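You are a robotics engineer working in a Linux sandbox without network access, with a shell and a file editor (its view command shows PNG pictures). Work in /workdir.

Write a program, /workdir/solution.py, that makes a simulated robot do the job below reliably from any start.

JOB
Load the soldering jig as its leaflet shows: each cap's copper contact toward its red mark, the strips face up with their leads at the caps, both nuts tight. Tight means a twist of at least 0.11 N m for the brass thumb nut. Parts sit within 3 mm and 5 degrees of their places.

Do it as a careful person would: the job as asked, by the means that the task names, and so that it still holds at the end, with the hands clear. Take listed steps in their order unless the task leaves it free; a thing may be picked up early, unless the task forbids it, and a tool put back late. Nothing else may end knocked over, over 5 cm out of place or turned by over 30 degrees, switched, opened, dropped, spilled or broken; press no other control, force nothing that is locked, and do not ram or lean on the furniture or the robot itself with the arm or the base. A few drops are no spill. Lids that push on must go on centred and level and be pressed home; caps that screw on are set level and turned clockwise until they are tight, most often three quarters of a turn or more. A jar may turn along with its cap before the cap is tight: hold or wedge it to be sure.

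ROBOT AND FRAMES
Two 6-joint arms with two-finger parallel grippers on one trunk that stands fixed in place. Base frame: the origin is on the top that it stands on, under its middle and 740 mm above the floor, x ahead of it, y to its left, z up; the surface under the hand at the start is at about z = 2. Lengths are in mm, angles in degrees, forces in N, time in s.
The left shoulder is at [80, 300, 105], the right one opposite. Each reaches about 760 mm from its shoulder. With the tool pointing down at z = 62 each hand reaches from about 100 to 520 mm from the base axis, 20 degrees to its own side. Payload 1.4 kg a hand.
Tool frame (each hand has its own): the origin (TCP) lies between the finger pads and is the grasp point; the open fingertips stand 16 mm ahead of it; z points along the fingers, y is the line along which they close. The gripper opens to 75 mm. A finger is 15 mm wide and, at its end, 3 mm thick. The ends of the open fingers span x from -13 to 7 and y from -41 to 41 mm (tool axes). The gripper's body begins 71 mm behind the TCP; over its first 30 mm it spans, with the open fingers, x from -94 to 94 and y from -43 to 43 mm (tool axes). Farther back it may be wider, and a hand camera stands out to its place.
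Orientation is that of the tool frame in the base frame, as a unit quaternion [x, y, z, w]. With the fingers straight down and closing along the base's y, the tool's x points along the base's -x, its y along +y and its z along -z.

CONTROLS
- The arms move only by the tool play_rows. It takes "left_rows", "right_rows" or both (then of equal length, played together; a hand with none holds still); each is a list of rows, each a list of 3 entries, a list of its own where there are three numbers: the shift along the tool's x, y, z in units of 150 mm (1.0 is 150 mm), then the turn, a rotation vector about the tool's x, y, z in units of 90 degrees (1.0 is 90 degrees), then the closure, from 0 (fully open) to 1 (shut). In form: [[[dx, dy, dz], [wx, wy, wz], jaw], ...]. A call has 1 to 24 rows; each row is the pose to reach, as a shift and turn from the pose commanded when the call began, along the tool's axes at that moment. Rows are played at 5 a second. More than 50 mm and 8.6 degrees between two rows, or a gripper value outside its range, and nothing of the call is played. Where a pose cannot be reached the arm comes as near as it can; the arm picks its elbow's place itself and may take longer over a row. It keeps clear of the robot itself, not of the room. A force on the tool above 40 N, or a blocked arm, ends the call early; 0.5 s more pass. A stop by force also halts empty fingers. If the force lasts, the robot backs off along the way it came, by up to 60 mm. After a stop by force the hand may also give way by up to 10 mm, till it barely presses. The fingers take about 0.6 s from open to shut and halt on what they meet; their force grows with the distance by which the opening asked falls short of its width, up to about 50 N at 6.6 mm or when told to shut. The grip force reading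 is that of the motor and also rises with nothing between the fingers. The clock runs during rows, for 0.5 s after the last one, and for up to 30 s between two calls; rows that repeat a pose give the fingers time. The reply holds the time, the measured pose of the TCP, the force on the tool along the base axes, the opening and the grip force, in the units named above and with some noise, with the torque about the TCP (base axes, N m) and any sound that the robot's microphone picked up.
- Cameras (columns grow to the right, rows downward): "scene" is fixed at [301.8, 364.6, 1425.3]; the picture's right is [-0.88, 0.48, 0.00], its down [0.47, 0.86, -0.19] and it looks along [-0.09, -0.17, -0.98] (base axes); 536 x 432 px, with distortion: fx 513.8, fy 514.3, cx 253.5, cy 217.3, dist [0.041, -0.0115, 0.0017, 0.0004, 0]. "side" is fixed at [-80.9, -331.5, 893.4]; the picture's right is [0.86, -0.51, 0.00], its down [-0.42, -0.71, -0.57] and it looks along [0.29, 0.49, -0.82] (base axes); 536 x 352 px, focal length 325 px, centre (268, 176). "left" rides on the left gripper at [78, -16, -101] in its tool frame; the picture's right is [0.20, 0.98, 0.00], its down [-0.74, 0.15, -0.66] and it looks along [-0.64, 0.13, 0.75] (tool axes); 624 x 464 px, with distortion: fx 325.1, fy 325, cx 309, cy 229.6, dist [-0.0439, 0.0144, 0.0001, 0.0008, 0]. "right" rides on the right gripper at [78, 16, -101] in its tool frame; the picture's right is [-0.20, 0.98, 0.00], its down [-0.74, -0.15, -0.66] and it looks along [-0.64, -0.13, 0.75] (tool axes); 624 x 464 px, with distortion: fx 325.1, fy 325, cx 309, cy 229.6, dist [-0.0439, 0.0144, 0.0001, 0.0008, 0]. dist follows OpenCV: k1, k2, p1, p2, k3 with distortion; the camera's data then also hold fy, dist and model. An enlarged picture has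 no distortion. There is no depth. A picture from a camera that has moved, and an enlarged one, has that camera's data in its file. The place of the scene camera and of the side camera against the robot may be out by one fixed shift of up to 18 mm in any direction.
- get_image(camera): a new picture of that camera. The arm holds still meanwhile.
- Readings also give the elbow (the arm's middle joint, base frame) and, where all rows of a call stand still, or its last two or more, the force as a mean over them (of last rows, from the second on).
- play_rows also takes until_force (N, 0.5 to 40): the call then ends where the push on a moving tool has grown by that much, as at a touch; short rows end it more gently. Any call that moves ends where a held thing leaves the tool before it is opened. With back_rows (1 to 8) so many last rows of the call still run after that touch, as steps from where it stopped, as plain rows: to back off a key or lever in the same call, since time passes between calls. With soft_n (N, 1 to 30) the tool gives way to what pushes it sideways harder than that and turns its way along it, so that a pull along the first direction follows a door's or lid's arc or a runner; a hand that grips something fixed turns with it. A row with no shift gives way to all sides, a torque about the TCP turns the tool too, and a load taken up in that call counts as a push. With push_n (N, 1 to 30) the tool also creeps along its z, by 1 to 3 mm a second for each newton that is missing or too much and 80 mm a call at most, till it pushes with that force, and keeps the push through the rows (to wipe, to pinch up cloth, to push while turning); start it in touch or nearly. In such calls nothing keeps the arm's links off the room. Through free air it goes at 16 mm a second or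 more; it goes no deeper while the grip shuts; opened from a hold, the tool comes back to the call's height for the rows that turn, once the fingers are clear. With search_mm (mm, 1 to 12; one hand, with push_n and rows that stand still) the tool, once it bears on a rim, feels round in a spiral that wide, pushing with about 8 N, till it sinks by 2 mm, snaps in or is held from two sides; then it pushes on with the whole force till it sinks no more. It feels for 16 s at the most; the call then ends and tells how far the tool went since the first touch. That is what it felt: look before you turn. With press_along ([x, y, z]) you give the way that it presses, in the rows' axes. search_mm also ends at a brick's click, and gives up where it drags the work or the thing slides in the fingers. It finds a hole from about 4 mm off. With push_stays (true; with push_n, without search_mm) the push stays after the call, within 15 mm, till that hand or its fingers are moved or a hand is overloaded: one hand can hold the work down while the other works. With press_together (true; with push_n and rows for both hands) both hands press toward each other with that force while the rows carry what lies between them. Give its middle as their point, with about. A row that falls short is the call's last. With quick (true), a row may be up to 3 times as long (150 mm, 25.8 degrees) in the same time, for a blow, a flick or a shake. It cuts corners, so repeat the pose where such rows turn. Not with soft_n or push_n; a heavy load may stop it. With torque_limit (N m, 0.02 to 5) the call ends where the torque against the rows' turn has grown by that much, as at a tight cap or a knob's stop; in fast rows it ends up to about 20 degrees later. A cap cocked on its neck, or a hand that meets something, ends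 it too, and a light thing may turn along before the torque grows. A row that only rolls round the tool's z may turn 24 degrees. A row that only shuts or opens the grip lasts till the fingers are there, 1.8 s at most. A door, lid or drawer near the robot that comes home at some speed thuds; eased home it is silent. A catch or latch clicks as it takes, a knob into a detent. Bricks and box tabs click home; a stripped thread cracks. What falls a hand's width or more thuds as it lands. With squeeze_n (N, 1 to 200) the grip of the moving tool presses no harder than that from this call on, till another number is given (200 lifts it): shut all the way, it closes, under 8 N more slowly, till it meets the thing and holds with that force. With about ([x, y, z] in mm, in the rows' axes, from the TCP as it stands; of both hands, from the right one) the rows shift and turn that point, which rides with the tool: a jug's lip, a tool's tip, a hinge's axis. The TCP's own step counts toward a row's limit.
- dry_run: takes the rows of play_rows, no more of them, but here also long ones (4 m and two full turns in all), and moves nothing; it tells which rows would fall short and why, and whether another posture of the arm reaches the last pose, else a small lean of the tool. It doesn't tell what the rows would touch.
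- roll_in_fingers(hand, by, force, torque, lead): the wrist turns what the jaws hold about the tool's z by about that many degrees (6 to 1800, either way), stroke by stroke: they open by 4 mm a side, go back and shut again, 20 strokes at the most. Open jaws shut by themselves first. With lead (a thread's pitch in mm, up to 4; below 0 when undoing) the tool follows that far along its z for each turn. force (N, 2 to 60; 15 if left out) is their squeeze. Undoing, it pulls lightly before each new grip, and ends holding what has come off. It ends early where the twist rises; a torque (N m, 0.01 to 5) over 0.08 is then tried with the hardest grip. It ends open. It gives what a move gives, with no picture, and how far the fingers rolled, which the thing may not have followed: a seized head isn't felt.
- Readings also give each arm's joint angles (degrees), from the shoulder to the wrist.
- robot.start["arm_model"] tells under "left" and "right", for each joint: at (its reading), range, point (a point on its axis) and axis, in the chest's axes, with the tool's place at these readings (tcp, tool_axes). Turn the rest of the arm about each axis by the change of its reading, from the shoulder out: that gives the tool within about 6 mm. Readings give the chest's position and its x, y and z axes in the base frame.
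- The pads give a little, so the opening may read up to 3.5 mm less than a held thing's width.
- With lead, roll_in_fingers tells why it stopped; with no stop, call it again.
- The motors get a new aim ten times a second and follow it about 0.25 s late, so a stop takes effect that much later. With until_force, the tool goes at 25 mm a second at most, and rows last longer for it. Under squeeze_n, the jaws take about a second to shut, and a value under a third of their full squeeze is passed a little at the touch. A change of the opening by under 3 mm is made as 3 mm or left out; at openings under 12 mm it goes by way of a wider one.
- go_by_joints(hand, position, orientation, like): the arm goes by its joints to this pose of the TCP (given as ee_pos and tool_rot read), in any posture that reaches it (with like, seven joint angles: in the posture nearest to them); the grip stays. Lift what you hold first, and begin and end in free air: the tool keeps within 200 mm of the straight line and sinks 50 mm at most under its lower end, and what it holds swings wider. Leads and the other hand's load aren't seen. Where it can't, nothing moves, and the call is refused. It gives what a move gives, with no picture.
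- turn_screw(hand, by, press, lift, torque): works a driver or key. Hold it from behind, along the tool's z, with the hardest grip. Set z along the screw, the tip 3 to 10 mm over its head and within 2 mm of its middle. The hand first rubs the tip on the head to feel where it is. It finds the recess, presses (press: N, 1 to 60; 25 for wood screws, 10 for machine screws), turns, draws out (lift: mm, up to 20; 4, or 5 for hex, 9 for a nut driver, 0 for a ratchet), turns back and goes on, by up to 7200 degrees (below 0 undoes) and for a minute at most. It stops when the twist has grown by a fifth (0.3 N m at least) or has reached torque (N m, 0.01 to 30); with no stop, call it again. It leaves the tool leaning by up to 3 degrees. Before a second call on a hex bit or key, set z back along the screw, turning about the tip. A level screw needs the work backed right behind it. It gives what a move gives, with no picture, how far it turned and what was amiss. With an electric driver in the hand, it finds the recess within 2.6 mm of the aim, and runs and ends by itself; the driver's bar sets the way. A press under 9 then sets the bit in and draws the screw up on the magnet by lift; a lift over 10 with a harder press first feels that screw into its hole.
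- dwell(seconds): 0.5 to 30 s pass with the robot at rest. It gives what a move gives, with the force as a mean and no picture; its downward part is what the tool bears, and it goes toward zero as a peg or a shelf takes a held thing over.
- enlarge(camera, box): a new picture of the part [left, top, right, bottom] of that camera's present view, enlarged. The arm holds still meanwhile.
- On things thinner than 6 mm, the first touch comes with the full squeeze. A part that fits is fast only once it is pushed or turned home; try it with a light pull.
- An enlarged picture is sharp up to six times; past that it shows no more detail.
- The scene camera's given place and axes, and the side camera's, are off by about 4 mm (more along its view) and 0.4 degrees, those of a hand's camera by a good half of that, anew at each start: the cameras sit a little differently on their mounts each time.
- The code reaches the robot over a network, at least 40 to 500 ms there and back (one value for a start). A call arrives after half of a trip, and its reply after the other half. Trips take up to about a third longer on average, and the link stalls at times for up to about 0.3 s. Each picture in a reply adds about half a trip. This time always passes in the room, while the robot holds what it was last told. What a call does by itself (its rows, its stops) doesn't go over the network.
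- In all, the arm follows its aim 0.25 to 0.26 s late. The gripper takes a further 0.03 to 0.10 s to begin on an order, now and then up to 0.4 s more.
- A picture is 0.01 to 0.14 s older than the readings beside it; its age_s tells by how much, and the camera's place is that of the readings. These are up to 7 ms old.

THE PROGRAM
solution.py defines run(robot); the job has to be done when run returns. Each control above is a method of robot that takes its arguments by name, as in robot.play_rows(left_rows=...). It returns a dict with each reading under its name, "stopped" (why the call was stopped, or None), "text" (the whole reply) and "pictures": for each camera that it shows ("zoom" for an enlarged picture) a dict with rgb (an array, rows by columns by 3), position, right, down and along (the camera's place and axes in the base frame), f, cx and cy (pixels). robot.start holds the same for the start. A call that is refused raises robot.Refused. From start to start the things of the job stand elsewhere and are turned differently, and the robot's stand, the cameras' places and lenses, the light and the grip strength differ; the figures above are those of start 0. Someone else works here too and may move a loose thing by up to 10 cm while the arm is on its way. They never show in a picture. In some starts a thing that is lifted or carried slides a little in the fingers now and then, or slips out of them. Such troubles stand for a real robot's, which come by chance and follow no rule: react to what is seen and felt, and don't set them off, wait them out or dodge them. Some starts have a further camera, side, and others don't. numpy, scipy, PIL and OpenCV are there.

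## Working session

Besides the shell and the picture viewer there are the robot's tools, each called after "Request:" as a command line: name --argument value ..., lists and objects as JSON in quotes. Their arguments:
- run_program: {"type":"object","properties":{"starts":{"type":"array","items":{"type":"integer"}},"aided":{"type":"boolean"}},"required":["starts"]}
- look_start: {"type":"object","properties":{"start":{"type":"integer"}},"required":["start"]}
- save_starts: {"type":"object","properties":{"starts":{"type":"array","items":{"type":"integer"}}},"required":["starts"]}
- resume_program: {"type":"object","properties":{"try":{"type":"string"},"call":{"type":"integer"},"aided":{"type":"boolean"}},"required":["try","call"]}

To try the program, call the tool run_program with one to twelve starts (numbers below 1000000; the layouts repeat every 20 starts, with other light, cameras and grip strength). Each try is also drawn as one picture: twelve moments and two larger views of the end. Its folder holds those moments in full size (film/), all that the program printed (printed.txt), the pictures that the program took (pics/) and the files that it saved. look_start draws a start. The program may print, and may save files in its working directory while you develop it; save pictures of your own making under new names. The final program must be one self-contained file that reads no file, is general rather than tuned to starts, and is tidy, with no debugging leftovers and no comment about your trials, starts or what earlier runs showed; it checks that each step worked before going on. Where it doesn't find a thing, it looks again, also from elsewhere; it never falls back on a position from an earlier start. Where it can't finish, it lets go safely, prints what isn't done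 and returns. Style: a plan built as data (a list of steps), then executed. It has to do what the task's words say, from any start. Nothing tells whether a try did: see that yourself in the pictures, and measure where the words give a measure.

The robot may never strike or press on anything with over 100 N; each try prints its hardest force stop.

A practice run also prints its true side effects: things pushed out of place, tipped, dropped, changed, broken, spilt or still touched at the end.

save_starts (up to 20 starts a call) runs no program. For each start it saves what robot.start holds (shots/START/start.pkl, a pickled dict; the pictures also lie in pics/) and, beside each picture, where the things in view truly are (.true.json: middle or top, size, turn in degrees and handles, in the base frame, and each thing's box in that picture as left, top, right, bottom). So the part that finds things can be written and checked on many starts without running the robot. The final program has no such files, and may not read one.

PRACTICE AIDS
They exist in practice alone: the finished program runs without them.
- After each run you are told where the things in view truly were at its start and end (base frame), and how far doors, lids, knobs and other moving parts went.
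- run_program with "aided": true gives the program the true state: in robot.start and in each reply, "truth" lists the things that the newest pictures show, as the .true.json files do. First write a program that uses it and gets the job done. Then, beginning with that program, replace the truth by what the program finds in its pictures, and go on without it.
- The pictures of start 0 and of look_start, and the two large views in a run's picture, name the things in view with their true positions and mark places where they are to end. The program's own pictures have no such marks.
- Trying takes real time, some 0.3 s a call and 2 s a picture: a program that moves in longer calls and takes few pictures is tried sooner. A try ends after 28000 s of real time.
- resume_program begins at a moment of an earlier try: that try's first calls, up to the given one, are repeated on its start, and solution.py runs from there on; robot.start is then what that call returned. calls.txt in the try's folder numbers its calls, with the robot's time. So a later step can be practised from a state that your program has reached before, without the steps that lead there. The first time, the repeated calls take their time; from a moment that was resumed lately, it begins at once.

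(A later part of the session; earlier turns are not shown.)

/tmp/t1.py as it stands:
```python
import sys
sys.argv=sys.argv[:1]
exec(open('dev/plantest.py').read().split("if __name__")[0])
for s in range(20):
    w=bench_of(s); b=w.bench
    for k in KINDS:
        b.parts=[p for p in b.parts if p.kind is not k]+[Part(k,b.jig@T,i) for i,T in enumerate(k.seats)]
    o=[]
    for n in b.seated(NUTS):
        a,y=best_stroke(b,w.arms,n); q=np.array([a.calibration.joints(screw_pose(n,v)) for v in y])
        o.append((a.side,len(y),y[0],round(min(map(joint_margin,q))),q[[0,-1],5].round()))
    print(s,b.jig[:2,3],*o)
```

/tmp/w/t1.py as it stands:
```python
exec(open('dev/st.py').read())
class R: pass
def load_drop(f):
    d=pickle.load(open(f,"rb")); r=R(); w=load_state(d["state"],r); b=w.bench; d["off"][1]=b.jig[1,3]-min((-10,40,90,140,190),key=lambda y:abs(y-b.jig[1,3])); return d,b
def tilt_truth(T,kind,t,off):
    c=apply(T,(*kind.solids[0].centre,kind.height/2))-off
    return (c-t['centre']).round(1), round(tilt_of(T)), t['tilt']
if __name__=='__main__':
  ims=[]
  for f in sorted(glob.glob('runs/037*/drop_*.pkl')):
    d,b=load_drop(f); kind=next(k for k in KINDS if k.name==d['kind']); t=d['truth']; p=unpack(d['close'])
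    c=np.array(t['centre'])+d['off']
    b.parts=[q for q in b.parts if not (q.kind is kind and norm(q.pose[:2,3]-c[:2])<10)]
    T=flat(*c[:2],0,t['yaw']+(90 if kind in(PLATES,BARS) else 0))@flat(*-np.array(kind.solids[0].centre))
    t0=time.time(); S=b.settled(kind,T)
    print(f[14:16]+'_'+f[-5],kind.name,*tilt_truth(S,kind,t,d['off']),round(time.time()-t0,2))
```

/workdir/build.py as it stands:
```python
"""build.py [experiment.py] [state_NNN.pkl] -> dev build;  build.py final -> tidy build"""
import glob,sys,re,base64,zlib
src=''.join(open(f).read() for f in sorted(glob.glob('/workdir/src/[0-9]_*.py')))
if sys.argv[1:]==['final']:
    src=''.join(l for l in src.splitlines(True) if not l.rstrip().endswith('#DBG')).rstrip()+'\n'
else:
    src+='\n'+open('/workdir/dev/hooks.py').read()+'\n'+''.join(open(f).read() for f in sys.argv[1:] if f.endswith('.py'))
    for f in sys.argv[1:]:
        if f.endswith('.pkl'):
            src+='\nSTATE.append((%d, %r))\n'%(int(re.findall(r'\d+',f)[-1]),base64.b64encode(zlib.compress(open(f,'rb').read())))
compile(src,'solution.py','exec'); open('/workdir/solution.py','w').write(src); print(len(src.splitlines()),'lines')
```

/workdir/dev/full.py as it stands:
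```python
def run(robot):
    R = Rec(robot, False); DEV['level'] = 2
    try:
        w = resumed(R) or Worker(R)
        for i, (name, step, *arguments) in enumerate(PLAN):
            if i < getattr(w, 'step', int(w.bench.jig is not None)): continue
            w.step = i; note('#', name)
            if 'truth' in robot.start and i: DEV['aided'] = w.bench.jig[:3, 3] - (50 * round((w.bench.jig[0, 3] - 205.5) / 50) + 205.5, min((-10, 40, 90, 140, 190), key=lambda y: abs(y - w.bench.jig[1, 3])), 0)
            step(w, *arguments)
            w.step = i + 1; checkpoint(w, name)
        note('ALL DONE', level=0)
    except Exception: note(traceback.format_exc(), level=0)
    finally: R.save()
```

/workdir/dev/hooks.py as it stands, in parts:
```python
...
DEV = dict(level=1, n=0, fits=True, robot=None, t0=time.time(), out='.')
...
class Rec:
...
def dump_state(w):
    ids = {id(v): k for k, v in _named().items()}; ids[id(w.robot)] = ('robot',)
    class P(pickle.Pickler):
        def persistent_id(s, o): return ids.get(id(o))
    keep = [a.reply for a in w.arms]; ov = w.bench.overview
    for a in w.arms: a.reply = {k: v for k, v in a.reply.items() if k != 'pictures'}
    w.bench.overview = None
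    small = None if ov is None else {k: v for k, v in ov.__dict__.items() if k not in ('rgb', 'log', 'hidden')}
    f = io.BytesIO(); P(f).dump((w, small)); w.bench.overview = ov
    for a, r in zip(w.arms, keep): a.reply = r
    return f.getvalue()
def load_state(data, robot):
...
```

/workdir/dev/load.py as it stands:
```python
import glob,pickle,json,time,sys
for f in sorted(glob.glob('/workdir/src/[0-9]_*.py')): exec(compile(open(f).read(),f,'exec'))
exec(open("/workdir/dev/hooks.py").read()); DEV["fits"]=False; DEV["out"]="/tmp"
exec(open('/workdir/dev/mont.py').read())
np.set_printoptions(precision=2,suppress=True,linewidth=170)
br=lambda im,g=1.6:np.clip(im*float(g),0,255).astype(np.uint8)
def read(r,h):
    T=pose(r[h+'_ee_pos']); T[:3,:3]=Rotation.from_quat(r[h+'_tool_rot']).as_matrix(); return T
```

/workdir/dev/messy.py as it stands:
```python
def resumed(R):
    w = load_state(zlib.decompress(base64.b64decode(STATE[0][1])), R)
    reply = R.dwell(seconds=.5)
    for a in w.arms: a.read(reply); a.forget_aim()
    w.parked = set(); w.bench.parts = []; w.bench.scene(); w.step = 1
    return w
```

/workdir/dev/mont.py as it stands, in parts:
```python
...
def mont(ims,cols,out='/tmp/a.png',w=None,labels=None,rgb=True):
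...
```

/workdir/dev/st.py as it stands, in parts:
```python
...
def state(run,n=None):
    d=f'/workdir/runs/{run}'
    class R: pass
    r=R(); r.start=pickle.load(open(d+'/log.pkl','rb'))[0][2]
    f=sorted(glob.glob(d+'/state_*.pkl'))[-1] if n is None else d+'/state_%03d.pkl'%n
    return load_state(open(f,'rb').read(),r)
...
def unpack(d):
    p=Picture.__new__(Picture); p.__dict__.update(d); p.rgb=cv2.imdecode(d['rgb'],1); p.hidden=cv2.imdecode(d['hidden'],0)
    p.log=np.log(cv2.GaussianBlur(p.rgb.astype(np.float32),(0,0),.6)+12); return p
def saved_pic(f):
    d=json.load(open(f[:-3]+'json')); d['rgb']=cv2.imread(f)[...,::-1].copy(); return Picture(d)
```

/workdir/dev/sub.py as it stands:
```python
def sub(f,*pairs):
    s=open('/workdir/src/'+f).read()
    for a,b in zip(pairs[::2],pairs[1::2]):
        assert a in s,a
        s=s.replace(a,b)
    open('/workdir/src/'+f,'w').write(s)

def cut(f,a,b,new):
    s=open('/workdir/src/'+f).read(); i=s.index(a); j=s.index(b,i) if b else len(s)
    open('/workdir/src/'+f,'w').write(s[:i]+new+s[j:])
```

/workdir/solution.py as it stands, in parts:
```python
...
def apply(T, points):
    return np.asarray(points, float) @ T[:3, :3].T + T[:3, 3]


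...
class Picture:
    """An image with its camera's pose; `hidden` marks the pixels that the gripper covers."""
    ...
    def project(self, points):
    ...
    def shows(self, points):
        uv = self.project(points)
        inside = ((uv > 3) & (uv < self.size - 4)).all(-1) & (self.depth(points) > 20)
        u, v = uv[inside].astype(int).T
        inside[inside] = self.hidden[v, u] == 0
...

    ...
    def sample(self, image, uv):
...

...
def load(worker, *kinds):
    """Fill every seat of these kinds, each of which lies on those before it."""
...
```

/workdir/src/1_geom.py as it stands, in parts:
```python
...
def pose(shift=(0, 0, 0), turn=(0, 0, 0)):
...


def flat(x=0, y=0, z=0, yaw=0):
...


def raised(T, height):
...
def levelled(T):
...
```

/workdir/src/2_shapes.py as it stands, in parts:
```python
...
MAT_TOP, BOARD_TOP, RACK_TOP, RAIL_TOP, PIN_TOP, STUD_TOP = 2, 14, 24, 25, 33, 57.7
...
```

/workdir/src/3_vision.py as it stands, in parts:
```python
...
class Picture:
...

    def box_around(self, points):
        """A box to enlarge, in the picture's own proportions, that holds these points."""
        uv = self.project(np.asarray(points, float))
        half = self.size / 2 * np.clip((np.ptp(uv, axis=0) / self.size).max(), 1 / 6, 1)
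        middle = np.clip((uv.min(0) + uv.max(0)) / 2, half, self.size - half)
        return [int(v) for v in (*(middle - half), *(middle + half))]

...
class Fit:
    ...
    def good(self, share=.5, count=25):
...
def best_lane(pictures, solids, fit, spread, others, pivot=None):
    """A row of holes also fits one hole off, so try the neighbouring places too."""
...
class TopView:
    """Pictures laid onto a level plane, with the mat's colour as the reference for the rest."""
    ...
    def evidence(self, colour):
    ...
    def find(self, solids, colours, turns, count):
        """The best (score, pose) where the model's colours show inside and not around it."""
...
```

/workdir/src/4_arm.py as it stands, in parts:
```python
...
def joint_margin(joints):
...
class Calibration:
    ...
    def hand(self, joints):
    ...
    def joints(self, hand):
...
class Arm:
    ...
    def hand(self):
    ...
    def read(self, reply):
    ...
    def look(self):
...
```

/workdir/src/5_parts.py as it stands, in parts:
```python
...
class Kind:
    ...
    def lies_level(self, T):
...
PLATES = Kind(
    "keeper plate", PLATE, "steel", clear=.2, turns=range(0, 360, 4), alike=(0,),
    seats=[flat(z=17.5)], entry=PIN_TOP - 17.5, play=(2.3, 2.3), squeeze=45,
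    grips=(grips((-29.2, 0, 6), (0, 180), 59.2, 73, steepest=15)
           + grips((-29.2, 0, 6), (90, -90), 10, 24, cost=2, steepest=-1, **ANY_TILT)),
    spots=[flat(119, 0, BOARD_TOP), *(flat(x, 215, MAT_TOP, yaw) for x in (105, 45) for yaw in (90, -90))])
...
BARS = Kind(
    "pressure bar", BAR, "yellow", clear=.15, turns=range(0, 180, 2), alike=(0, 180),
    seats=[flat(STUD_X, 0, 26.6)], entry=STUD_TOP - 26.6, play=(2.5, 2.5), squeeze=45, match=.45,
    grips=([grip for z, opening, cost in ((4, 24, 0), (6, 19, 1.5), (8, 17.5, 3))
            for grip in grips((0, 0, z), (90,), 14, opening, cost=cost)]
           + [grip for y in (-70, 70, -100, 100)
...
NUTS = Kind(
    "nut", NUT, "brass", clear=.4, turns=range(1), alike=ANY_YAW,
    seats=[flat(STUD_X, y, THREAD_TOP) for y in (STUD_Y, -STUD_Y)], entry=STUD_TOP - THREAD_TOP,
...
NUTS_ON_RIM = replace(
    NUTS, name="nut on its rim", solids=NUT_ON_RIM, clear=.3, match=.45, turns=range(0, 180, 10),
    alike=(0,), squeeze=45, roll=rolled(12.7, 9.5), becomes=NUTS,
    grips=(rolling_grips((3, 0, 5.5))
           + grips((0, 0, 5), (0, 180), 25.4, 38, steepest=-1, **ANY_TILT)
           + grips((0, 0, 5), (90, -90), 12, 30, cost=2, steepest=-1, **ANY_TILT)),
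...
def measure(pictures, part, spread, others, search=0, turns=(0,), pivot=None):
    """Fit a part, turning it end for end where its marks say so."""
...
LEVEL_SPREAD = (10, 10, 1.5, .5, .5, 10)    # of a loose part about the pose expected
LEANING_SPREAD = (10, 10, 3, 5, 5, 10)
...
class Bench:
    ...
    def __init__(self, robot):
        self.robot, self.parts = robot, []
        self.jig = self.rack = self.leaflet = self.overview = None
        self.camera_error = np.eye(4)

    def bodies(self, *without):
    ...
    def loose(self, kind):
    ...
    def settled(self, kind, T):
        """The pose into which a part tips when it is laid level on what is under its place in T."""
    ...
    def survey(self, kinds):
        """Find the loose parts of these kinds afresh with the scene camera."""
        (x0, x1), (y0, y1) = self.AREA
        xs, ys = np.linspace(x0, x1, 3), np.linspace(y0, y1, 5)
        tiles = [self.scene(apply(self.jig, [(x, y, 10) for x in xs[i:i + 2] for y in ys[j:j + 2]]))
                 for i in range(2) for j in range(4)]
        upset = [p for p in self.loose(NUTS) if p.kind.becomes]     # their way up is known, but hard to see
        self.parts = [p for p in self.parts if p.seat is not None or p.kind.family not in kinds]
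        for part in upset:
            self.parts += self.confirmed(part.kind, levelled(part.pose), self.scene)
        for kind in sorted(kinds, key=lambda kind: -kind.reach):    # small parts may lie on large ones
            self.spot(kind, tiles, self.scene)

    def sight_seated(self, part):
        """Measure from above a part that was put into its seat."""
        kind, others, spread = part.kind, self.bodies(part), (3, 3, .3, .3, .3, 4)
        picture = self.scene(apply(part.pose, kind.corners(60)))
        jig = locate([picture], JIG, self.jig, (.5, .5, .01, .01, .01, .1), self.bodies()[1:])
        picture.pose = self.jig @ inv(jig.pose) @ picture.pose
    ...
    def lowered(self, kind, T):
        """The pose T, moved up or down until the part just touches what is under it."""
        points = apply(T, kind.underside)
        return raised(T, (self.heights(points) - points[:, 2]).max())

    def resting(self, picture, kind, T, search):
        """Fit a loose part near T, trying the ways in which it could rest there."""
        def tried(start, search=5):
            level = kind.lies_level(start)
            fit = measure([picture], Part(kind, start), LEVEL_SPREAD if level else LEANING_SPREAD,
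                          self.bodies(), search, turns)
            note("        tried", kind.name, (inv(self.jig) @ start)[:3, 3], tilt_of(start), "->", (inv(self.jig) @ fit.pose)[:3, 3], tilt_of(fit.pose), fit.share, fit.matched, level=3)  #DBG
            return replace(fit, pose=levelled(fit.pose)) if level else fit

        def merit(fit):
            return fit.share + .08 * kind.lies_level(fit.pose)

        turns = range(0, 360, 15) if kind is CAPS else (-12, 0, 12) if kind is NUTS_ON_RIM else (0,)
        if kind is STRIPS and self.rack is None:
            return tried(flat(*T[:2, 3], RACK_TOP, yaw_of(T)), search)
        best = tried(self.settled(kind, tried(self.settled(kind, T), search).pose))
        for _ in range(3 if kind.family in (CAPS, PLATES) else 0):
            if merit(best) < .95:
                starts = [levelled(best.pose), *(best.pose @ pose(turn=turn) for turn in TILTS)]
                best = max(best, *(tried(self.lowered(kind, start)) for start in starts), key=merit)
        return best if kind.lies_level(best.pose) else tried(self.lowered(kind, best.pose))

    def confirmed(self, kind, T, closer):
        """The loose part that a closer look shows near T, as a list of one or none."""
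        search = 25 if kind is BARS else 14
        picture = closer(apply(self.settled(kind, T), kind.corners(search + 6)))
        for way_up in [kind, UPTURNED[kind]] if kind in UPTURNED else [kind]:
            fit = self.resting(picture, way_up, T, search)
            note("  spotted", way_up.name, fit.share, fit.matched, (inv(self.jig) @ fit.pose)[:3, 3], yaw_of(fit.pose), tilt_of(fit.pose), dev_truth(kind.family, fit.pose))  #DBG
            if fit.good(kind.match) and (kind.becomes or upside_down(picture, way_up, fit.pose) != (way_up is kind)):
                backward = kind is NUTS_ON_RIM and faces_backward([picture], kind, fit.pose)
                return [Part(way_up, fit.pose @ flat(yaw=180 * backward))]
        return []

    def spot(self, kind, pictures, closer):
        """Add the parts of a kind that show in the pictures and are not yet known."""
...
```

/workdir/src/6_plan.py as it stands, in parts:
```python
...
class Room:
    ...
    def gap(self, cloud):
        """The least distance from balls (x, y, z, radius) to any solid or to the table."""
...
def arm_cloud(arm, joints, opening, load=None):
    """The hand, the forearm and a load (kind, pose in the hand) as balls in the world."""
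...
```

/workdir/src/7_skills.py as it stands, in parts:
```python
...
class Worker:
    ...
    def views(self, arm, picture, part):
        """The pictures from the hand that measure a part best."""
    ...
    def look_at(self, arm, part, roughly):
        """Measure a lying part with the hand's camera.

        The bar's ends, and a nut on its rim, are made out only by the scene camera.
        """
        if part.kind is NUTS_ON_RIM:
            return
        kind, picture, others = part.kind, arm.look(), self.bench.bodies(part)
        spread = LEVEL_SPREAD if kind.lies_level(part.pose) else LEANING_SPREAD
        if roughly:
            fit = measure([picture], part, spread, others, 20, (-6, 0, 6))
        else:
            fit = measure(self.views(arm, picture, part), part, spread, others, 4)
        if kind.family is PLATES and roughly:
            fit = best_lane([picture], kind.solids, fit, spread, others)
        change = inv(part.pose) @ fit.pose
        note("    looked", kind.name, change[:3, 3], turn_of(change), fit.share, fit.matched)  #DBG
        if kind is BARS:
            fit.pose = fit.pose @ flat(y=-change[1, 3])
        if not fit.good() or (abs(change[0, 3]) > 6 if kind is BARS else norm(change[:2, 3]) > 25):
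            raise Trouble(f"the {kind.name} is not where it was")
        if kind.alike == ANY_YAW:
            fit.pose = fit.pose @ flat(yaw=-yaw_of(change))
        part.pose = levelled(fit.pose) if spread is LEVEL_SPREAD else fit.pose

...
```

```bash
cd /workdir && cat > /tmp/w/e7.py <<'E'
exec(open('dev/sub.py').read())
sub('3_vision.py','''    def box_around(''','''    def cover_unchanged(self, before):
        """Hide what looks the same as in an earlier picture of the same view."""
        change = cv2.GaussianBlur(self.log - before.log, (0, 0), 2)
        self.hidden = (abs(change - np.median(change, (0, 1))).max(2) < .05).astype(np.uint8)

    def box_around(''')
sub('5_parts.py','''            self.spot(kind, tiles, self.scene)
''','''            self.spot(kind, tiles, self.scene)
        self.first_tiles = self.first_tiles or tiles
        for tile, before in zip(tiles, self.first_tiles):
            tile.cover_unchanged(before)
        for kind in filter(self.missing, kinds):
            self.spot(kind, tiles, self.scene)
''','self.leaflet = self.overview = None','self.leaflet = self.overview = self.first_tiles = None',
'''        best = tried(self.settled(kind, tried(self.settled(kind, T), search).pose))
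''','''        best = tried(self.settled(kind, T), search)
        start = self.settled(kind, best.pose)
        if not (kind.lies_level(start) and kind.lies_level(best.pose) and norm((start - best.pose)[:3, 3]) < 1.5):
            best = tried(start)
''')
E
python3 /tmp/w/e7.py; cat > /tmp/w/a.py <<'E'
exec(open('/tmp/w/t1.py').read().split("if __name__")[0])
ims=[]
def test(b,tiles,before,kind,c):
    for hide in (0,1):
        if hide:
            for t,o in zip(tiles,before): t.cover_unchanged(o)
        top = next(s.z[1] for s in kind.solids if s.colour == kind.colour)
        view = TopView(tiles, b.jig, b.AREA, MAT_TOP + top, 3 if kind.reach > 100 else 2)
        found=view.find(kind.solids,(kind.colour,),kind.turns,len(kind.seats)+4)
        print(kind.name,hide,[(round(float(s),2),int(norm(T[:2,3]-c[:2]))) for s,T in found])
        ims.append(np.dstack([view.evidence(kind.colour).T*255]*3).astype(np.uint8))
d,b=load_drop('runs/037_start41/drop_0.pkl')
def pics(r):
    out=[saved_pic(f'runs/036_start41/pics/{i:03d}_zoom.png') for i in r]
    for p in out: p.pose=b.camera_error@p.pose
    return out
test(b,pics(range(323,331)),pics(range(282,290)),PLATES,np.array([155,20]))
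for n,k in (('40/drop_8',PLATES),('50/drop_8',PLATES),('40/drop_5',NUTS_ON_RIM),('40/drop_6',NUTS_ON_RIM),('47/drop_5',NUTS_ON_RIM),('47/drop_7',BARS)):
    d,b=load_drop(f'runs/037_start{n}.pkl'); d0,_=load_drop(f'runs/037_start{n[:-1]}0.pkl')
    test(b,[unpack(x) for x in d['tiles']],[unpack(x) for x in d0['before']],k,np.array(d['truth']['centre'])+d['off'])
mont(ims[:12],4,w=400)
E
OPENBLAS_NUM_THREADS=1 python3 /tmp/w/a.py
```

```text
keeper plate 0 [(0.27, 7), (0.23, 427), (0.23, 610), (0.23, 157), (0.23, 621)]
keeper plate 1 [(0.38, 13), (0.19, 156), (0.19, 35), (0.17, 156), (0.12, 212)]
keeper plate 0 [(0.49, 15), (0.26, 499), (0.26, 154), (0.26, 328), (0.24, 518)]
keeper plate 1 [(0.49, 15), (0.27, 164), (0.23, 154), (0.21, 192), (0.19, 39)]
keeper plate 0 [(0.34, 13), (0.28, 417), (0.25, 492), (0.24, 566), (0.24, 593)]
keeper plate 1 [(0.36, 13), (0.17, 159), (0.16, 29), (0.11, 151), (0.11, 64)]
nut on its rim 0 [(0.6, 77), (0.54, 143), (0.49, 1), (0.48, 427), (0.46, 312), (0.44, 198)]
nut on its rim 1 [(0.49, 1), (0.45, 85), (0.22, 134), (0.15, 8), (0.14, 240), (0.13, 41)]
nut on its rim 0 [(0.6, 201), (0.54, 200), (0.49, 224), (0.46, 277), (0.44, 212), (0.44, 236)]
nut on its rim 1 [(0.5, 224), (0.44, 198), (0.37, 3), (0.25, 195), (0.19, 198), (0.18, 9)]
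nut on its rim 0 [(0.54, 398), (0.51, 490), (0.5, 384), (0.47, 350), (0.47, 493), (0.45, 441)]
nut on its rim 1 [(0.41, 6), (0.1, 220), (0.1, 12), (0.08, 89), (0.08, 202), (0.07, 73)]
pressure bar 0 [(0.39, 4), (0.19, 151), (0.13, 160), (0.07, 191), (0.07, 200)]
pressure bar 1 [(0.39, 4), (0.19, 151), (0.14, 160), (0.07, 191), (0.07, 200)]
```

View /tmp/a.png

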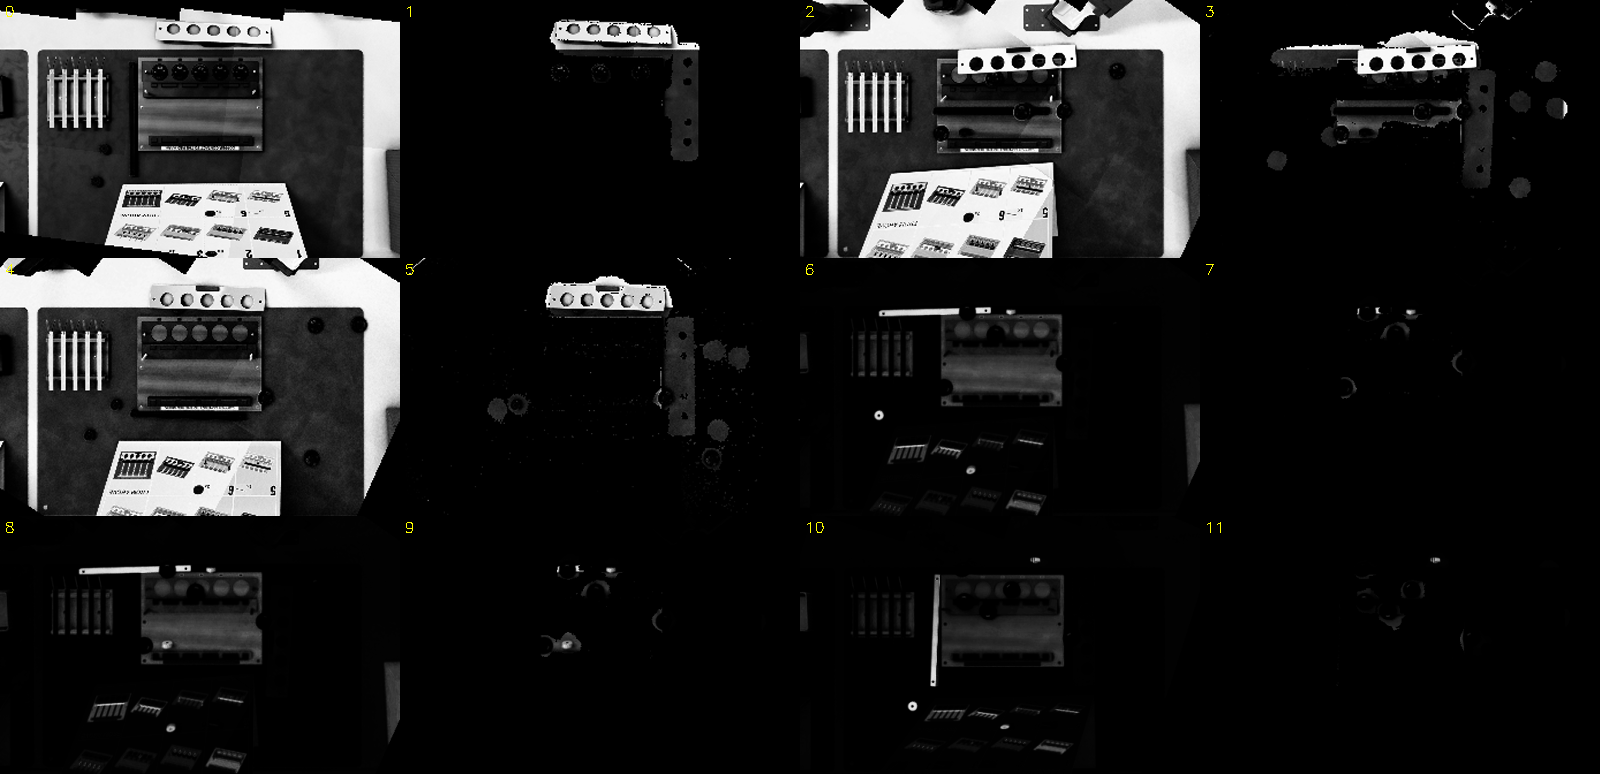

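```bash
cd /workdir && python3 - <<'E'
exec(open('dev/sub.py').read())
sub('5_parts.py','"brass", clear=.4,','"brass", clear=.28,')
s=open('dev/hooks.py').read()
s=s.replace("    f = io.BytesIO(); P(f).dump((w, small)); w.bench.overview = ov\n","    ft = w.bench.first_tiles; w.bench.first_tiles = ft and [pack(p) for p in ft]\n    f = io.BytesIO(); P(f).dump((w, small)); w.bench.overview = ov; w.bench.first_tiles = ft\n")
s=s.replace("    for a in w.arms:\n        if not hasattr(a, 'target')","    ft = getattr(w.bench, 'first_tiles', None); w.bench.first_tiles = ft and [unpack(d) for d in ft]\n    for a in w.arms:\n        if not hasattr(a, 'target')")
s+='''
def pack(p): return dict({k: v for k, v in p.__dict__.items() if k not in ('rgb', 'log', 'hidden')}, rgb=cv2.imencode('.jpg', p.rgb, [1, 92])[1], hidden=cv2.imencode('.png', p.hidden)[1])
def unpack(d):
    p = Picture.__new__(Picture); p.__dict__.update(d); p.rgb = cv2.imdecode(d['rgb'], 1); p.hidden = cv2.imdecode(d['hidden'], 0)
    p.log = np.log(cv2.GaussianBlur(p.rgb.astype(np.float32), (0, 0), .6) + 12); return p
'''
open('dev/hooks.py','w').write(s)
E
cat > dev/mkstate.py <<'E'
exec(open('/tmp/w/t1.py').read().split("if __name__")[0])
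d=pickle.load(open(sorted(glob.glob(f'/workdir/runs/037_start{sys.argv[1]}/drop_*.pkl'))[0],'rb')); w=load_state(d['state'],R())
w.bench.first_tiles=[unpack(x) for x in d['before']]
if len(sys.argv)>2:
    w.bench.first_tiles=[saved_pic(f'runs/{sys.argv[2]}/pics/{i:03d}_zoom.png') for i in range(int(sys.argv[3]),int(sys.argv[3])+8)]
    for p in w.bench.first_tiles: p.pose=w.bench.camera_error@p.pose
open('/tmp/state_000.pkl','wb').write(dump_state(w))
E
cat >> dev/messy.py <<'E'
_cover = Picture.cover_unchanged
def cover_unchanged(self, before):
    """The old try's tiles had other boxes: resample them."""
    u, v = np.meshgrid(*map(np.arange, self.size))
    pts = apply(self.pose, np.dstack([(np.dstack([u, v]) - self.middle) / self.focal, np.ones(u.shape)]) * 1400)
    ref = Picture.__new__(Picture); ref.log = self.log.copy()
    for old in DEV['old']:
        old.hidden[:] = 0; shown = old.shows(pts); ref.log[shown] = old.sample(old.log, old.project(pts))[shown]
    _cover(self, ref)
Picture.cover_unchanged = cover_unchanged
_resumed = resumed
def resumed(R):
    w = _resumed(R); DEV['old'] = w.bench.first_tiles; return w
E
OPENBLAS_NUM_THREADS=1 python3 dev/mkstate.py 41 036_start41 282 && python3 build.py dev/full.py dev/messy.py /tmp/state_000.pkl; ls -la solution.py
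```

```text
2315 lines
-rw-r--r-- 1 agent agent 602239 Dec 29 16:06 solution.py
```

Request:
resume_program --try "036_start41" --call 278 --aided true

```text
start 41: the program ran to its end; ended at 1003 s after 275 calls; force stops 0; side effects: none; picture: runs/039_start41/film.png
truly, at the start (base frame, mm): blue switch cap middle [248.0, 337.0, 8.0], turned -152.0 degrees; short led strip middle [309.0, -264.0, 27.0], turned 180.0 degrees; blue switch cap middle [262.0, 408.0, 8.0], turned 165.0 degrees; short led strip middle [309.0, -295.0, 27.0], turned 180.0 degrees; blue switch cap middle [325.0, 324.0, 8.0], turned 164.0 degrees; short led strip middle [309.0, -326.0, 27.0], turned 180.0 degrees; blue switch cap middle [394.0, 413.0, 8.0], turned 33.0 degrees; short led strip middle [309.0, -357.0, 27.0], turned 180.0 degrees; blue switch cap middle [429.0, 287.0, 8.0], turned -92.0 degrees; short led strip middle [309.0, -388.0, 27.0], turned 180.0 degrees; keeper plate middle [365.0, 205.0, 13.0], turned 0.0 degrees; pressure bar middle [374.0, -186.0, 9.0], turned 0.0 degrees; brass thumb nut middle [451.0, -259.0, 9.0], turned -111.0 degrees; brass thumb nut middle [535.0, -280.0, 9.0], turned -147.0 degrees; scrap tray middle [315.0, -570.0, 16.0], turned -87.0 degrees; carton of jig spares middle [580.0, 580.0, 50.0], turned -87.0 degrees
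truly, at the end (base frame, mm): blue switch cap middle [255.0, -62.0, 20.0], turned 180.0 degrees; short led strip middle [309.0, -264.0, 27.0], turned 180.0 degrees; blue switch cap middle [255.0, 94.0, 20.0], turned 180.0 degrees; short led strip middle [309.0, -295.0, 27.0], turned 180.0 degrees; blue switch cap middle [255.0, -114.0, 20.0], turned 180.0 degrees; short led strip middle [309.0, -326.0, 27.0], turned 180.0 degrees; blue switch cap middle [255.0, -10.0, 20.0], turned 180.0 degrees; short led strip middle [309.0, -357.0, 27.0], turned 180.0 degrees; blue switch cap middle [255.0, 42.0, 20.0], turned -179.0 degrees; short led strip middle [309.0, -388.0, 27.0], turned 180.0 degrees; keeper plate middle [155.0, 24.0, 4.0], turned -92.0 degrees; pressure bar middle [374.0, -186.0, 9.0], turned 0.0 degrees; brass thumb nut middle [451.0, -259.0, 9.0], turned -111.0 degrees; brass thumb nut middle [535.0, -280.0, 9.0], turned -147.0 degrees; jig leaflet middle [638.0, 0.0, 135.0], turned -90.0 degrees; scrap tray middle [315.0, -570.0, 16.0], turned -87.0 degrees
Trying again: the cap is not where it was
[45   76] TROUBLE cap the cap is not where it was
[275  452] Traceback (most recent call last):
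  File "solution.py", line 2290, in run
    step(w, *arguments)
    ~~~~^^^^^^^^^^^^^^^
  File "solution.py", line 2066, in load
    worker.search(kind)
    ~~~~~~~~~~~~~^^^^^^
  File "solution.py", line 1735, in search
    raise Trouble(f"a {kind.name} was not found")
<run_path>.Trouble: a keeper plate was not found
```

```bash
cd /workdir && grep "spotted.*plate\|looked\|TROUBLE\|move\|spotted cap" runs/039_start41/notes.txt | cut -c1-150 | head -34
```

```text
[15   10]   spotted keeper plate 0.05 27 [-179.83   62.29    2.1 ] -179.28 0.0 [([155.0, 24.0, 4.0], -92.0, 158, [-17.0, 24.0])]
[15   11]   spotted upturned keeper plate 0.06 27 [-158.13   58.67    1.96] -179.26 0.0 [([155.0, 24.0, 4.0], -92.0, 158, [-17.0, 24.0])]
[16   13]   spotted keeper plate 0.2 74 [335.75 465.33   2.08] 92.04 0.0 [([155.0, 24.0, 4.0], -92.0, 158, [-17.0, 24.0])]
[16   14]   spotted upturned keeper plate 0.23 80 [331.28 444.37   1.96] 93.23 0.0 [([155.0, 24.0, 4.0], -92.0, 158, [-17.0, 24.0])]
[17   16]   spotted keeper plate 0.27 88 [ 284.95 -460.54    2.08] -89.68 0.0 [([155.0, 24.0, 4.0], -92.0, 158, [-17.0, 24.0])]
[17   16]   spotted upturned keeper plate 0.24 80 [ 256.83 -438.43    1.92] -89.68 0.0 [([155.0, 24.0, 4.0], -92.0, 158, [-17.0, 24.0])]
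[26   29]   spotted cap 0.86 143 [  0.31 104.31  16.75] -5.13 0.7 [([255.0, 94.0, 20.0], 175.0, 0, [14.0, 27.0])]
[29   38]   spotted cap 0.85 141 [ 1.97  0.51 15.12] -7.52 0.0 [([257.0, -10.0, 22.0], 172.0, 5, [14.0, 31.0])]
[33   48]   spotted keeper plate 0.07 36 [-169.59 -321.47    1.96] 175.05 0.0 [([155.0, 24.0, 4.0], -92.0, 158, [-17.0, 24.0])]
[33   50]   spotted upturned keeper plate 0.09 40 [-164.12 -313.15    2.01] 177.26 0.0 [([155.0, 24.0, 4.0], -92.0, 158, [-17.0, 24.0])]
[34   54]   spotted keeper plate 0.09 48 [-146.28   61.46    2.01] -1.69 0.0 [([155.0, 24.0, 4.0], -92.0, 158, [-17.0, 24.0])]
[34   56]   spotted upturned keeper plate 0.07 36 [-163.9    58.24    2.02] -2.91 0.0 [([155.0, 24.0, 4.0], -92.0, 158, [-17.0, 24.0])]
[35   60]   spotted keeper plate 0.9 486 [-110.04   35.01    8.41] 178.13 22.76 [([155.0, 24.0, 4.0], -92.0, 158, [-17.0, 24.0])]
[35   62]   spotted upturned keeper plate 0.37 195 [-124.6    35.67    4.9 ] 179.18 54.9 [([155.0, 24.0, 4.0], -92.0, 158, [-17.0, 24.0])]
[36   66]   spotted keeper plate 0.04 19 [-176.16 -105.97    2.01] -179.0 0.0 [([155.0, 24.0, 4.0], -92.0, 158, [-17.0, 24.0])]
[36   68]   spotted upturned keeper plate 0.04 20 [-153.13 -103.21    2.05] -178.52 0.0 [([155.0, 24.0, 4.0], -92.0, 158, [-17.0, 24.0])]
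[36   68] move cap 2 left 0.0 [ 1.97  0.51 15.12] to [ 0.  0. 14.] 12.6 [0. 0.]
[42   75]     looked cap [0.43 0.21 0.86] [ 0.01 -0.1  -3.84] 0.55 66
[45   76]     looked cap [-0.32  0.06  0.48] [ 0.29 -0.08 -2.19] 0.46 174
[45   76] TROUBLE cap the cap is not where it was
[61   87]   spotted keeper plate 0.05 25 [-179.57   62.3     2.09] -179.42 0.0 [([155.0, 24.0, 4.0], -92.0, 158, [-17.0, 24.0])]
[61   89]   spotted upturned keeper plate 0.05 26 [-157.95   58.61    1.97] -179.5 0.0 [([155.0, 24.0, 4.0], -92.0, 158, [-17.0, 24.0])]
[62   91]   spotted keeper plate 0.27 87 [ 284.68 -460.54    2.05] -89.68 0.0 [([155.0, 24.0, 4.0], -92.0, 158, [-17.0, 24.0])]
[62   92]   spotted upturned keeper plate 0.26 81 [ 267.68 -453.48   -7.54] -89.7 25.45 [([155.0, 24.0, 4.0], -92.0, 158, [-17.0, 24.0])]
[63   94]   spotted keeper plate 0.19 70 [335.69 465.35   2.06] 92.04 0.0 [([155.0, 24.0, 4.0], -92.0, 158, [-17.0, 24.0])]
[63   95]   spotted upturned keeper plate 0.25 85 [331.18 444.34   1.97] 93.24 0.0 [([155.0, 24.0, 4.0], -92.0, 158, [-17.0, 24.0])]
[71  108]   spotted cap 0.86 142 [  0.29 104.32  16.64] -5.12 0.63 [([255.0, 94.0, 20.0], 175.0, 0, [14.0, 27.0])]
[73  117]   spotted cap 0.85 140 [ 1.95  0.49 15.04] -7.5 0.0 [([257.0, -10.0, 22.0], 172.0, 5, [14.0, 31.0])]
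[76  125]   spotted keeper plate 0.06 30 [-144.89   62.36    1.85] 0.05 0.0 [([155.0, 24.0, 4.0], -92.0, 158, [-17.0, 24.0])]
[76  127]   spotted upturned keeper plate 0.07 35 [-163.91   58.22    2.02] -2.91 0.0 [([155.0, 24.0, 4.0], -92.0, 158, [-17.0, 24.0])]
[77  130]   spotted keeper plate 0.06 30 [-170.09 -320.89    2.09] 176.43 0.0 [([155.0, 24.0, 4.0], -92.0, 158, [-17.0, 24.0])]
[77  132]   spotted upturned keeper plate 0.07 34 [-203.53 -314.15    2.03] 174.81 0.0 [([155.0, 24.0, 4.0], -92.0, 158, [-17.0, 24.0])]
[78  135]   spotted keeper plate 0.04 21 [-179.21 -104.41    2.01] -179.53 0.0 [([155.0, 24.0, 4.0], -92.0, 158, [-17.0, 24.0])]
[78  137]   spotted upturned keeper plate 0.04 21 [-162.48  -99.55    1.96] -179.41 0.0 [([155.0, 24.0, 4.0], -92.0, 158, [-17.0, 24.0])]
```

```bash
cd /workdir && cat > /tmp/w/e8.py <<'E'
exec(open('dev/sub.py').read())
sub('5_parts.py','''        points = apply(T, kind.underside)
        return raised(''','''        T = levelled(T) if kind.lies_level(T) else T
        points = apply(T, kind.underside)
        return raised(''',
'''                best = max(best, *(tried(self.lowered(kind, start)) for start in starts), key=merit)
        return best if kind.lies_level(best.pose) else tried(self.lowered(kind, best.pose))
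''','''                best = max((tried(self.lowered(kind, start)) for start in starts), key=merit)
                best = tried(self.lowered(kind, best.pose))
        return best
''','fit = self.resting(picture, way_up, T, search)','fit = self.resting(picture, way_up, T @ flat(yaw=180 * (way_up is not kind)), search)')
cut('7_skills.py','        kind, picture, others = part.kind, arm.look()','        change = inv(part.pose) @ fit.pose','''        kind, picture, others = part.kind, arm.look(), self.bench.bodies(part)
        pictures = [picture] if roughly else self.views(arm, picture, part)
        search, turns = (20, (-6, 0, 6)) if roughly else (4, (0,))
        for spread in (LEVEL_SPREAD, LEANING_SPREAD) if kind.lies_level(part.pose) else (LEANING_SPREAD,):
            fit = measure(pictures, part, spread, others, search, turns)
            if kind.family is PLATES and roughly:
                fit = best_lane(pictures, kind.solids, fit, spread, others)
            if fit.good():
                break
''')
E
python3 /tmp/w/e8.py; OPENBLAS_NUM_THREADS=1 python3 /tmp/w/t2.py 0 | awk '{$2="";$3="";print}' | sed 's/array//; s/  */ /g' | grep -v " 0, 0)\]"; python3 build.py dev/full.py dev/messy.py /tmp/state_000.pkl
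```

```text
40_1 0.28 [ 3. -3.] [('cap', ([ 0.4, -0.1, -1.2]), 0, 2)] 7.2
40_2 0.30 [ 6. -1.] [('cap', ([ 0.7, -0.2, -0.1]), 20, 22)] 8.0
40_5 0.36 [ -4. -63.] ('NONE', 90) 0.2
40_6 0.42 [-193. -37.] ('NONE', 90) 0.2
40_8 score 0.49 [15. -5.] [('keeper plate', ([0.6, 0. , 1.4]), 12, 14)] 0.6
41_0 0.19 [-3. -2.] [('cap', ([1.8, 0.2, 0.6]), 27, 25)] 7.7
41_1 0.30 [-1. 3.] [('cap', ([-0.8, 0.9, -0.7]), 29, 28)] 7.5
41_2 0.21 [-1. -2.] [('cap', ([ 1. , -0. , -0.1]), 5, 6)] 7.3
41_5 0.39 [ 1. -0.] [('upturned nut', ([ 0.5, -0.6, 0.5]), 0, 174)] 0.2
43_1 0.38 [1. 1.] [('cap', ([ 0. , -0.3, 2.7]), 6, 6)] 4.8
43_2 0.34 [6. 8.] [('cap', ([ 0.1, -0.2, 1.4]), 19, 19)] 7.2
43_3 0.38 [5. 5.] [('cap', ([ 0.4, -0. , -0.1]), 7, 6)] 7.1
43_5 0.53 [-0. 0.] [('nut', ([-0.9, -0.2, 1.5]), 0, 11)] 0.1
43_6 0.30 [ 1. -0.] ('NONE', 180) 0.2
44_0 0.41 [ 1. -1.] [('cap', ([-0.7, -0.8, 2. ]), 7, 6)] 3.1
44_1 0.24 [7. 0.] ('NONE', 103) 8.9
44_2 0.24 [11. -3.] [('cap', ([ 1.2, -0.5, -0.6]), 19, 19)] 7.7
44_3 0.44 [10. 1.] [('cap', ([-0.6, -0.4, 0.8]), 19, 18)] 7.7
47_0 0.14 [ 4. -2.] [('cap', ([0.7, 1. , 1.2]), 26, 23)] 7.2
47_4 0.29 [-2. -9.] [('cap', ([ 0.1, 0.1, -0.1]), 8, 8)] 7.1
47_5 0.24 [ 197. -262.] ('NONE', 90) 0.1
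47_6 0.61 [0. 1.] [('upturned nut', ([-0.3, 0.4, -0.5]), 0, 180)] 0.2
50_8 score 0.34 [13. -3.] [('keeper plate', ([-0.3, -0.1, 2.1]), 20, 17)] 1.0
2318 lines
```

Request:
resume_program --try "036_start41" --call 278 --aided true

```text
start 41: the program ran to its end; ended at 1994 s after 1219 calls; force stops 0; side effects: none; picture: runs/040_start41/film.png
truly, at the start (base frame, mm): blue switch cap middle [248.0, 337.0, 8.0], turned -152.0 degrees; short led strip middle [309.0, -264.0, 27.0], turned 180.0 degrees; blue switch cap middle [262.0, 408.0, 8.0], turned 165.0 degrees; short led strip middle [309.0, -295.0, 27.0], turned 180.0 degrees; blue switch cap middle [325.0, 324.0, 8.0], turned 164.0 degrees; short led strip middle [309.0, -326.0, 27.0], turned 180.0 degrees; blue switch cap middle [394.0, 413.0, 8.0], turned 33.0 degrees; short led strip middle [309.0, -357.0, 27.0], turned 180.0 degrees; blue switch cap middle [429.0, 287.0, 8.0], turned -92.0 degrees; short led strip middle [309.0, -388.0, 27.0], turned 180.0 degrees; keeper plate middle [365.0, 205.0, 13.0], turned 0.0 degrees; pressure bar middle [374.0, -186.0, 9.0], turned 0.0 degrees; brass thumb nut middle [451.0, -259.0, 9.0], turned -111.0 degrees; brass thumb nut middle [535.0, -280.0, 9.0], turned -147.0 degrees; scrap tray middle [315.0, -570.0, 16.0], turned -87.0 degrees; carton of jig spares middle [580.0, 580.0, 50.0], turned -87.0 degrees
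truly, at the end (base frame, mm): blue switch cap middle [255.0, -62.0, 20.0], turned 180.0 degrees; short led strip middle [309.0, -264.0, 27.0], turned 180.0 degrees; blue switch cap middle [255.0, -10.0, 20.0], turned -180.0 degrees; short led strip middle [309.0, -295.0, 27.0], turned 180.0 degrees; blue switch cap middle [255.0, -114.0, 20.0], turned 180.0 degrees; short led strip middle [309.0, -326.0, 27.0], turned 180.0 degrees; blue switch cap middle [255.0, 94.0, 20.0], turned -180.0 degrees; short led strip middle [309.0, -357.0, 27.0], turned 180.0 degrees; blue switch cap middle [255.0, 42.0, 20.0], turned -179.0 degrees; short led strip middle [309.0, -388.0, 27.0], turned 180.0 degrees; keeper plate middle [155.0, 24.0, 4.0], turned -92.0 degrees; pressure bar middle [374.0, -186.0, 9.0], turned 0.0 degrees; brass thumb nut middle [451.0, -259.0, 9.0], turned -111.0 degrees; brass thumb nut middle [535.0, -280.0, 9.0], turned -147.0 degrees
 keeper plate can be brought to its place
[869 1659] TROUBLE upturned keeper plate no upturned keeper plate can be brought to its place
Trying again: no upturned keeper plate can be brought to its place
[896 1706] TROUBLE upturned keeper plate no upturned keeper plate can be brought to its place
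Trying again: no upturned keeper plate can be brought to its place
[920 1736] TROUBLE upturned keeper plate no upturned keeper plate can be brought to its place
Trying again: no upturned keeper plate can be brought to its place
[948 1786] TROUBLE upturned keeper plate no upturned keeper plate can be brought to its place
Trying again: no upturned keeper plate can be brought to its place
[975 1829] TROUBLE upturned keeper plate no upturned keeper plate can be brought to its place
Trying again: no upturned keeper plate can be brought to its place
[1003 1879] TROUBLE upturned keeper plate no upturned keeper plate can be brought to its place
Trying again: no upturned keeper plate can be brought to its place
[1030 1925] TROUBLE upturned keeper plate no upturned keeper plate can be brought to its place
Trying again: no upturned keeper plate can be brought to its place
[1057 1974] TROUBLE upturned keeper plate no upturned keeper plate can be brought to its place
Trying again: no upturned keeper plate can be brought to its place
[1084 2022] TROUBLE upturned keeper plate no upturned keeper plate can be brought to its place
Trying again: no upturned keeper plate can be brought to its place
[1111 2068] TROUBLE upturned keeper plate no upturned keeper plate can be brought to its place
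Trying again: no upturned keeper plate can be brought to its place
[1138 2114] TROUBLE upturned keeper plate no upturned keeper plate can be brought to its place
Trying again: no upturned keeper plate can be brought to its place
[1165 2160] TROUBLE upturned keeper plate no upturned keeper plate can be brought to its place
Trying again: no upturned keeper plate can be brought to its place
[1192 2208] TROUBLE upturned keeper plate no upturned keeper plate can be brought to its place
Trying again: no upturned keeper plate can be brought to its place
[1219 2256] TROUBLE upturned keeper plate no upturned keeper plate can be brought to its place
[1219 2256] Traceback (most recent call last):
  File "solution.py", line 2293, in run
    step(w, *arguments)
    ~~~~^^^^^^^^^^^^^^^
  File "solution.py", line 2074, in load
    raise Trouble("too many tries failed")
<run_path>.Trouble: too many tries failed
```

```bash
cd /workdir && grep "spotted upturned keeper plate 0.[5-9]" runs/040_start41/notes.txt | head -2 | cut -c1-160; cat > /tmp/w/a.py <<'E'
exec(open('dev/st.py').read())
w=state('040_start41'); b=w.bench; p=b.loose(PLATES)[0]; print(p.kind.name,(inv(b.jig)@p.pose).round(2),b.jig[:3,3])
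room=b.room(p)
for a in w.arms:
  for g in p.kind.grips:
    h=p.pose@g.hand; q=a.calibration.joints(h); c=arm_cloud(a,q,g.opening); i=int(np.argmin([room.gap(c[k:k+1]) if room.tops.max()>0 else 0 for k in range(len(c))]))
    print(a.side,g.hand[:3,3].round(1),g.hand[:3,2].round(2),q.round(),round(joint_margin(q)),round(room.gap(c),1),c[i].round(),apply(inv(h),c[i,:3]).round())
E
OPENBLAS_NUM_THREADS=1 python3 /tmp/w/a.py
```

```text
[17   19]   spotted upturned keeper plate 0.53 172 [ 268.63 -421.34   10.45] 91.85 66.69 [([155.0, 24.0, 4.0], -92.0, 158, [-17.0, 24.0])]
[35   71]   spotted upturned keeper plate 0.99 511 [-102.32   34.75  -10.07] -1.87 22.76 [([155.0, 24.0, 4.0], -92.0, 158, [-17.0, 24.0])]
upturned keeper plate [[   0.92    0.04   -0.39 -102.32]
 [  -0.04    1.      0.01   34.75]
 [   0.39    0.      0.92  -10.08]
 [   0.      0.      0.      1.  ]] [256.46 -13.89   0.  ]
left [  0. -26.  16.] [ 0.  0. -1.] [-82.  10. 116.  46.  25. -78.] 40 -48.6 [30. 14. 82. 32.] [  78.   16. -117.]
left [  0. -26.  16.] [ 0.  0. -1.] [-97.  15. 119.  45.  25.  85.] 33 -83.1 [ 22.  -3. 234.  55.] [ -26.    1. -260.]
left [  0. -26.  17.] [-0.26  0.   -0.97] [-73.  13. 112.  49.  10. -70.] 39 -26.4 [ 54.  13. 111.  32.] [  78.   16. -117.]
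left [  0. -26.  17.] [ 0.26 -0.   -0.97] [-104.   21.  119.   45.   40.   76.] 42 -90.4 [-14.  -2. 128.  55.] [ -53.    2. -195.]
left [  0. -26.  17.] [ 0.26  0.   -0.97] [-91.  11. 118.  46.  40. -87.] 31 -61.8 [14. 15. 50. 32.] [  78.   16. -117.]
left [  0. -26.  17.] [-0.26  0.   -0.97] [-89.  12. 117.  49.  10.  94.] 24 -45.0 [ 12.  -1. 179.   7.] [-110.   -0. -190.]
left [ 0. 26. 16.] [ 0.  0. -1.] [-79.  -0. 128.  44.  25. -75.] 43 -35.9 [31. 34. 82. 32.] [  78.  -16. -117.]
left [ 0. 26. 16.] [ 0.  0. -1.] [-98.   4. 131.  44.  25.  85.] 33 -51.3 [ 24.  48. 160.  55.] [ -55.    2. -191.]
left [ 0. 26. 17.] [-0.26  0.   -0.97] [-69.   3. 124.  47.  10. -66.] 41 -18.0 [ 55.  33. 111.  32.] [  78.  -16. -117.]
left [ 0. 26. 17.] [ 0.26 -0.   -0.97] [-106.   12.  131.   43.   40.   74.] 42 -61.8 [-14.  41. 200.  55.] [  -9.   11. -253.]
left [ 0. 26. 17.] [ 0.26  0.   -0.97] [-90.   0. 130.  44.  40. -86.] 32 -44.4 [14. 35. 50. 32.] [  78.  -16. -117.]
left [ 0. 26. 17.] [-0.26  0.   -0.97] [-88.   1. 129.  47.  10.  95.] 23 -43.6 [ 12.   6. 179.   7.] [-110.   45. -190.]
right [  0. -26.  16.] [ 0.  0. -1.] [ 82.  11. 115.  48. -23.  83.] 35 -48.6 [30. 14. 82. 32.] [  78.   16. -117.]
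right [  0. -26.  16.] [ 0.  0. -1.] [ 98.  16. 117.  47. -23. -80.] 38 -84.5 [ 17.  11. 235.  55.] [ -31.  -13. -262.]
right [  0. -26.  17.] [-0.26  0.   -0.97] [ 73.  13. 112.  49.  -8.  74.] 39 -26.4 [ 54.  13. 111.  32.] [  78.   16. -117.]
right [  0. -26.  17.] [ 0.26 -0.   -0.97] [104.  24. 115.  49. -37. -70.] 39 -84.3 [-12. -17. 229.  55.] [  12.   16. -274.]
right [  0. -26.  17.] [ 0.26  0.   -0.97] [ 91.  13. 116.  50. -38.  93.] 25 -61.8 [14. 15. 50. 32.] [  78.   16. -117.]
right [  0. -26.  17.] [-0.26  0.   -0.97] [ 90.  12. 116.  48.  -8. -89.] 29 -45.0 [ 12.  -1. 179.   7.] [-110.    0. -190.]
right [ 0. 26. 16.] [ 0.  0. -1.] [ 83.  21. 101.  51. -23.  84.] 34 -35.9 [31. 34. 82. 32.] [  78.  -16. -117.]
right [ 0. 26. 16.] [ 0.  0. -1.] [ 96.  26. 103.  51. -23. -82.] 36 -75.5 [ 24.  17. 257.  55.] [ -16.   33. -280.]
right [ 0. 26. 17.] [-0.26  0.   -0.97] [75. 23. 99. 53. -8. 76.] 35 -18.0 [ 55.  33. 111.  32.] [  78.  -16. -117.]
right [ 0. 26. 17.] [ 0.26 -0.   -0.97] [102.  33. 101.  53. -37. -73.] 35 -92.4 [ -1. -13. 251.  55.] [  34.   63. -285.]
right [ 0. 26. 17.] [ 0.26  0.   -0.97] [ 91.  23. 102.  53. -38.  93.] 25 -47.1 [ 57.  12. 276.  55.] [ -94.  -37. -269.]
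right [ 0. 26. 17.] [-0.26  0.   -0.97] [ 90.  22. 102.  52.  -8. -89.] 29 -43.6 [ 12.   6. 179.   7.] [-110.   45. -190.]
```

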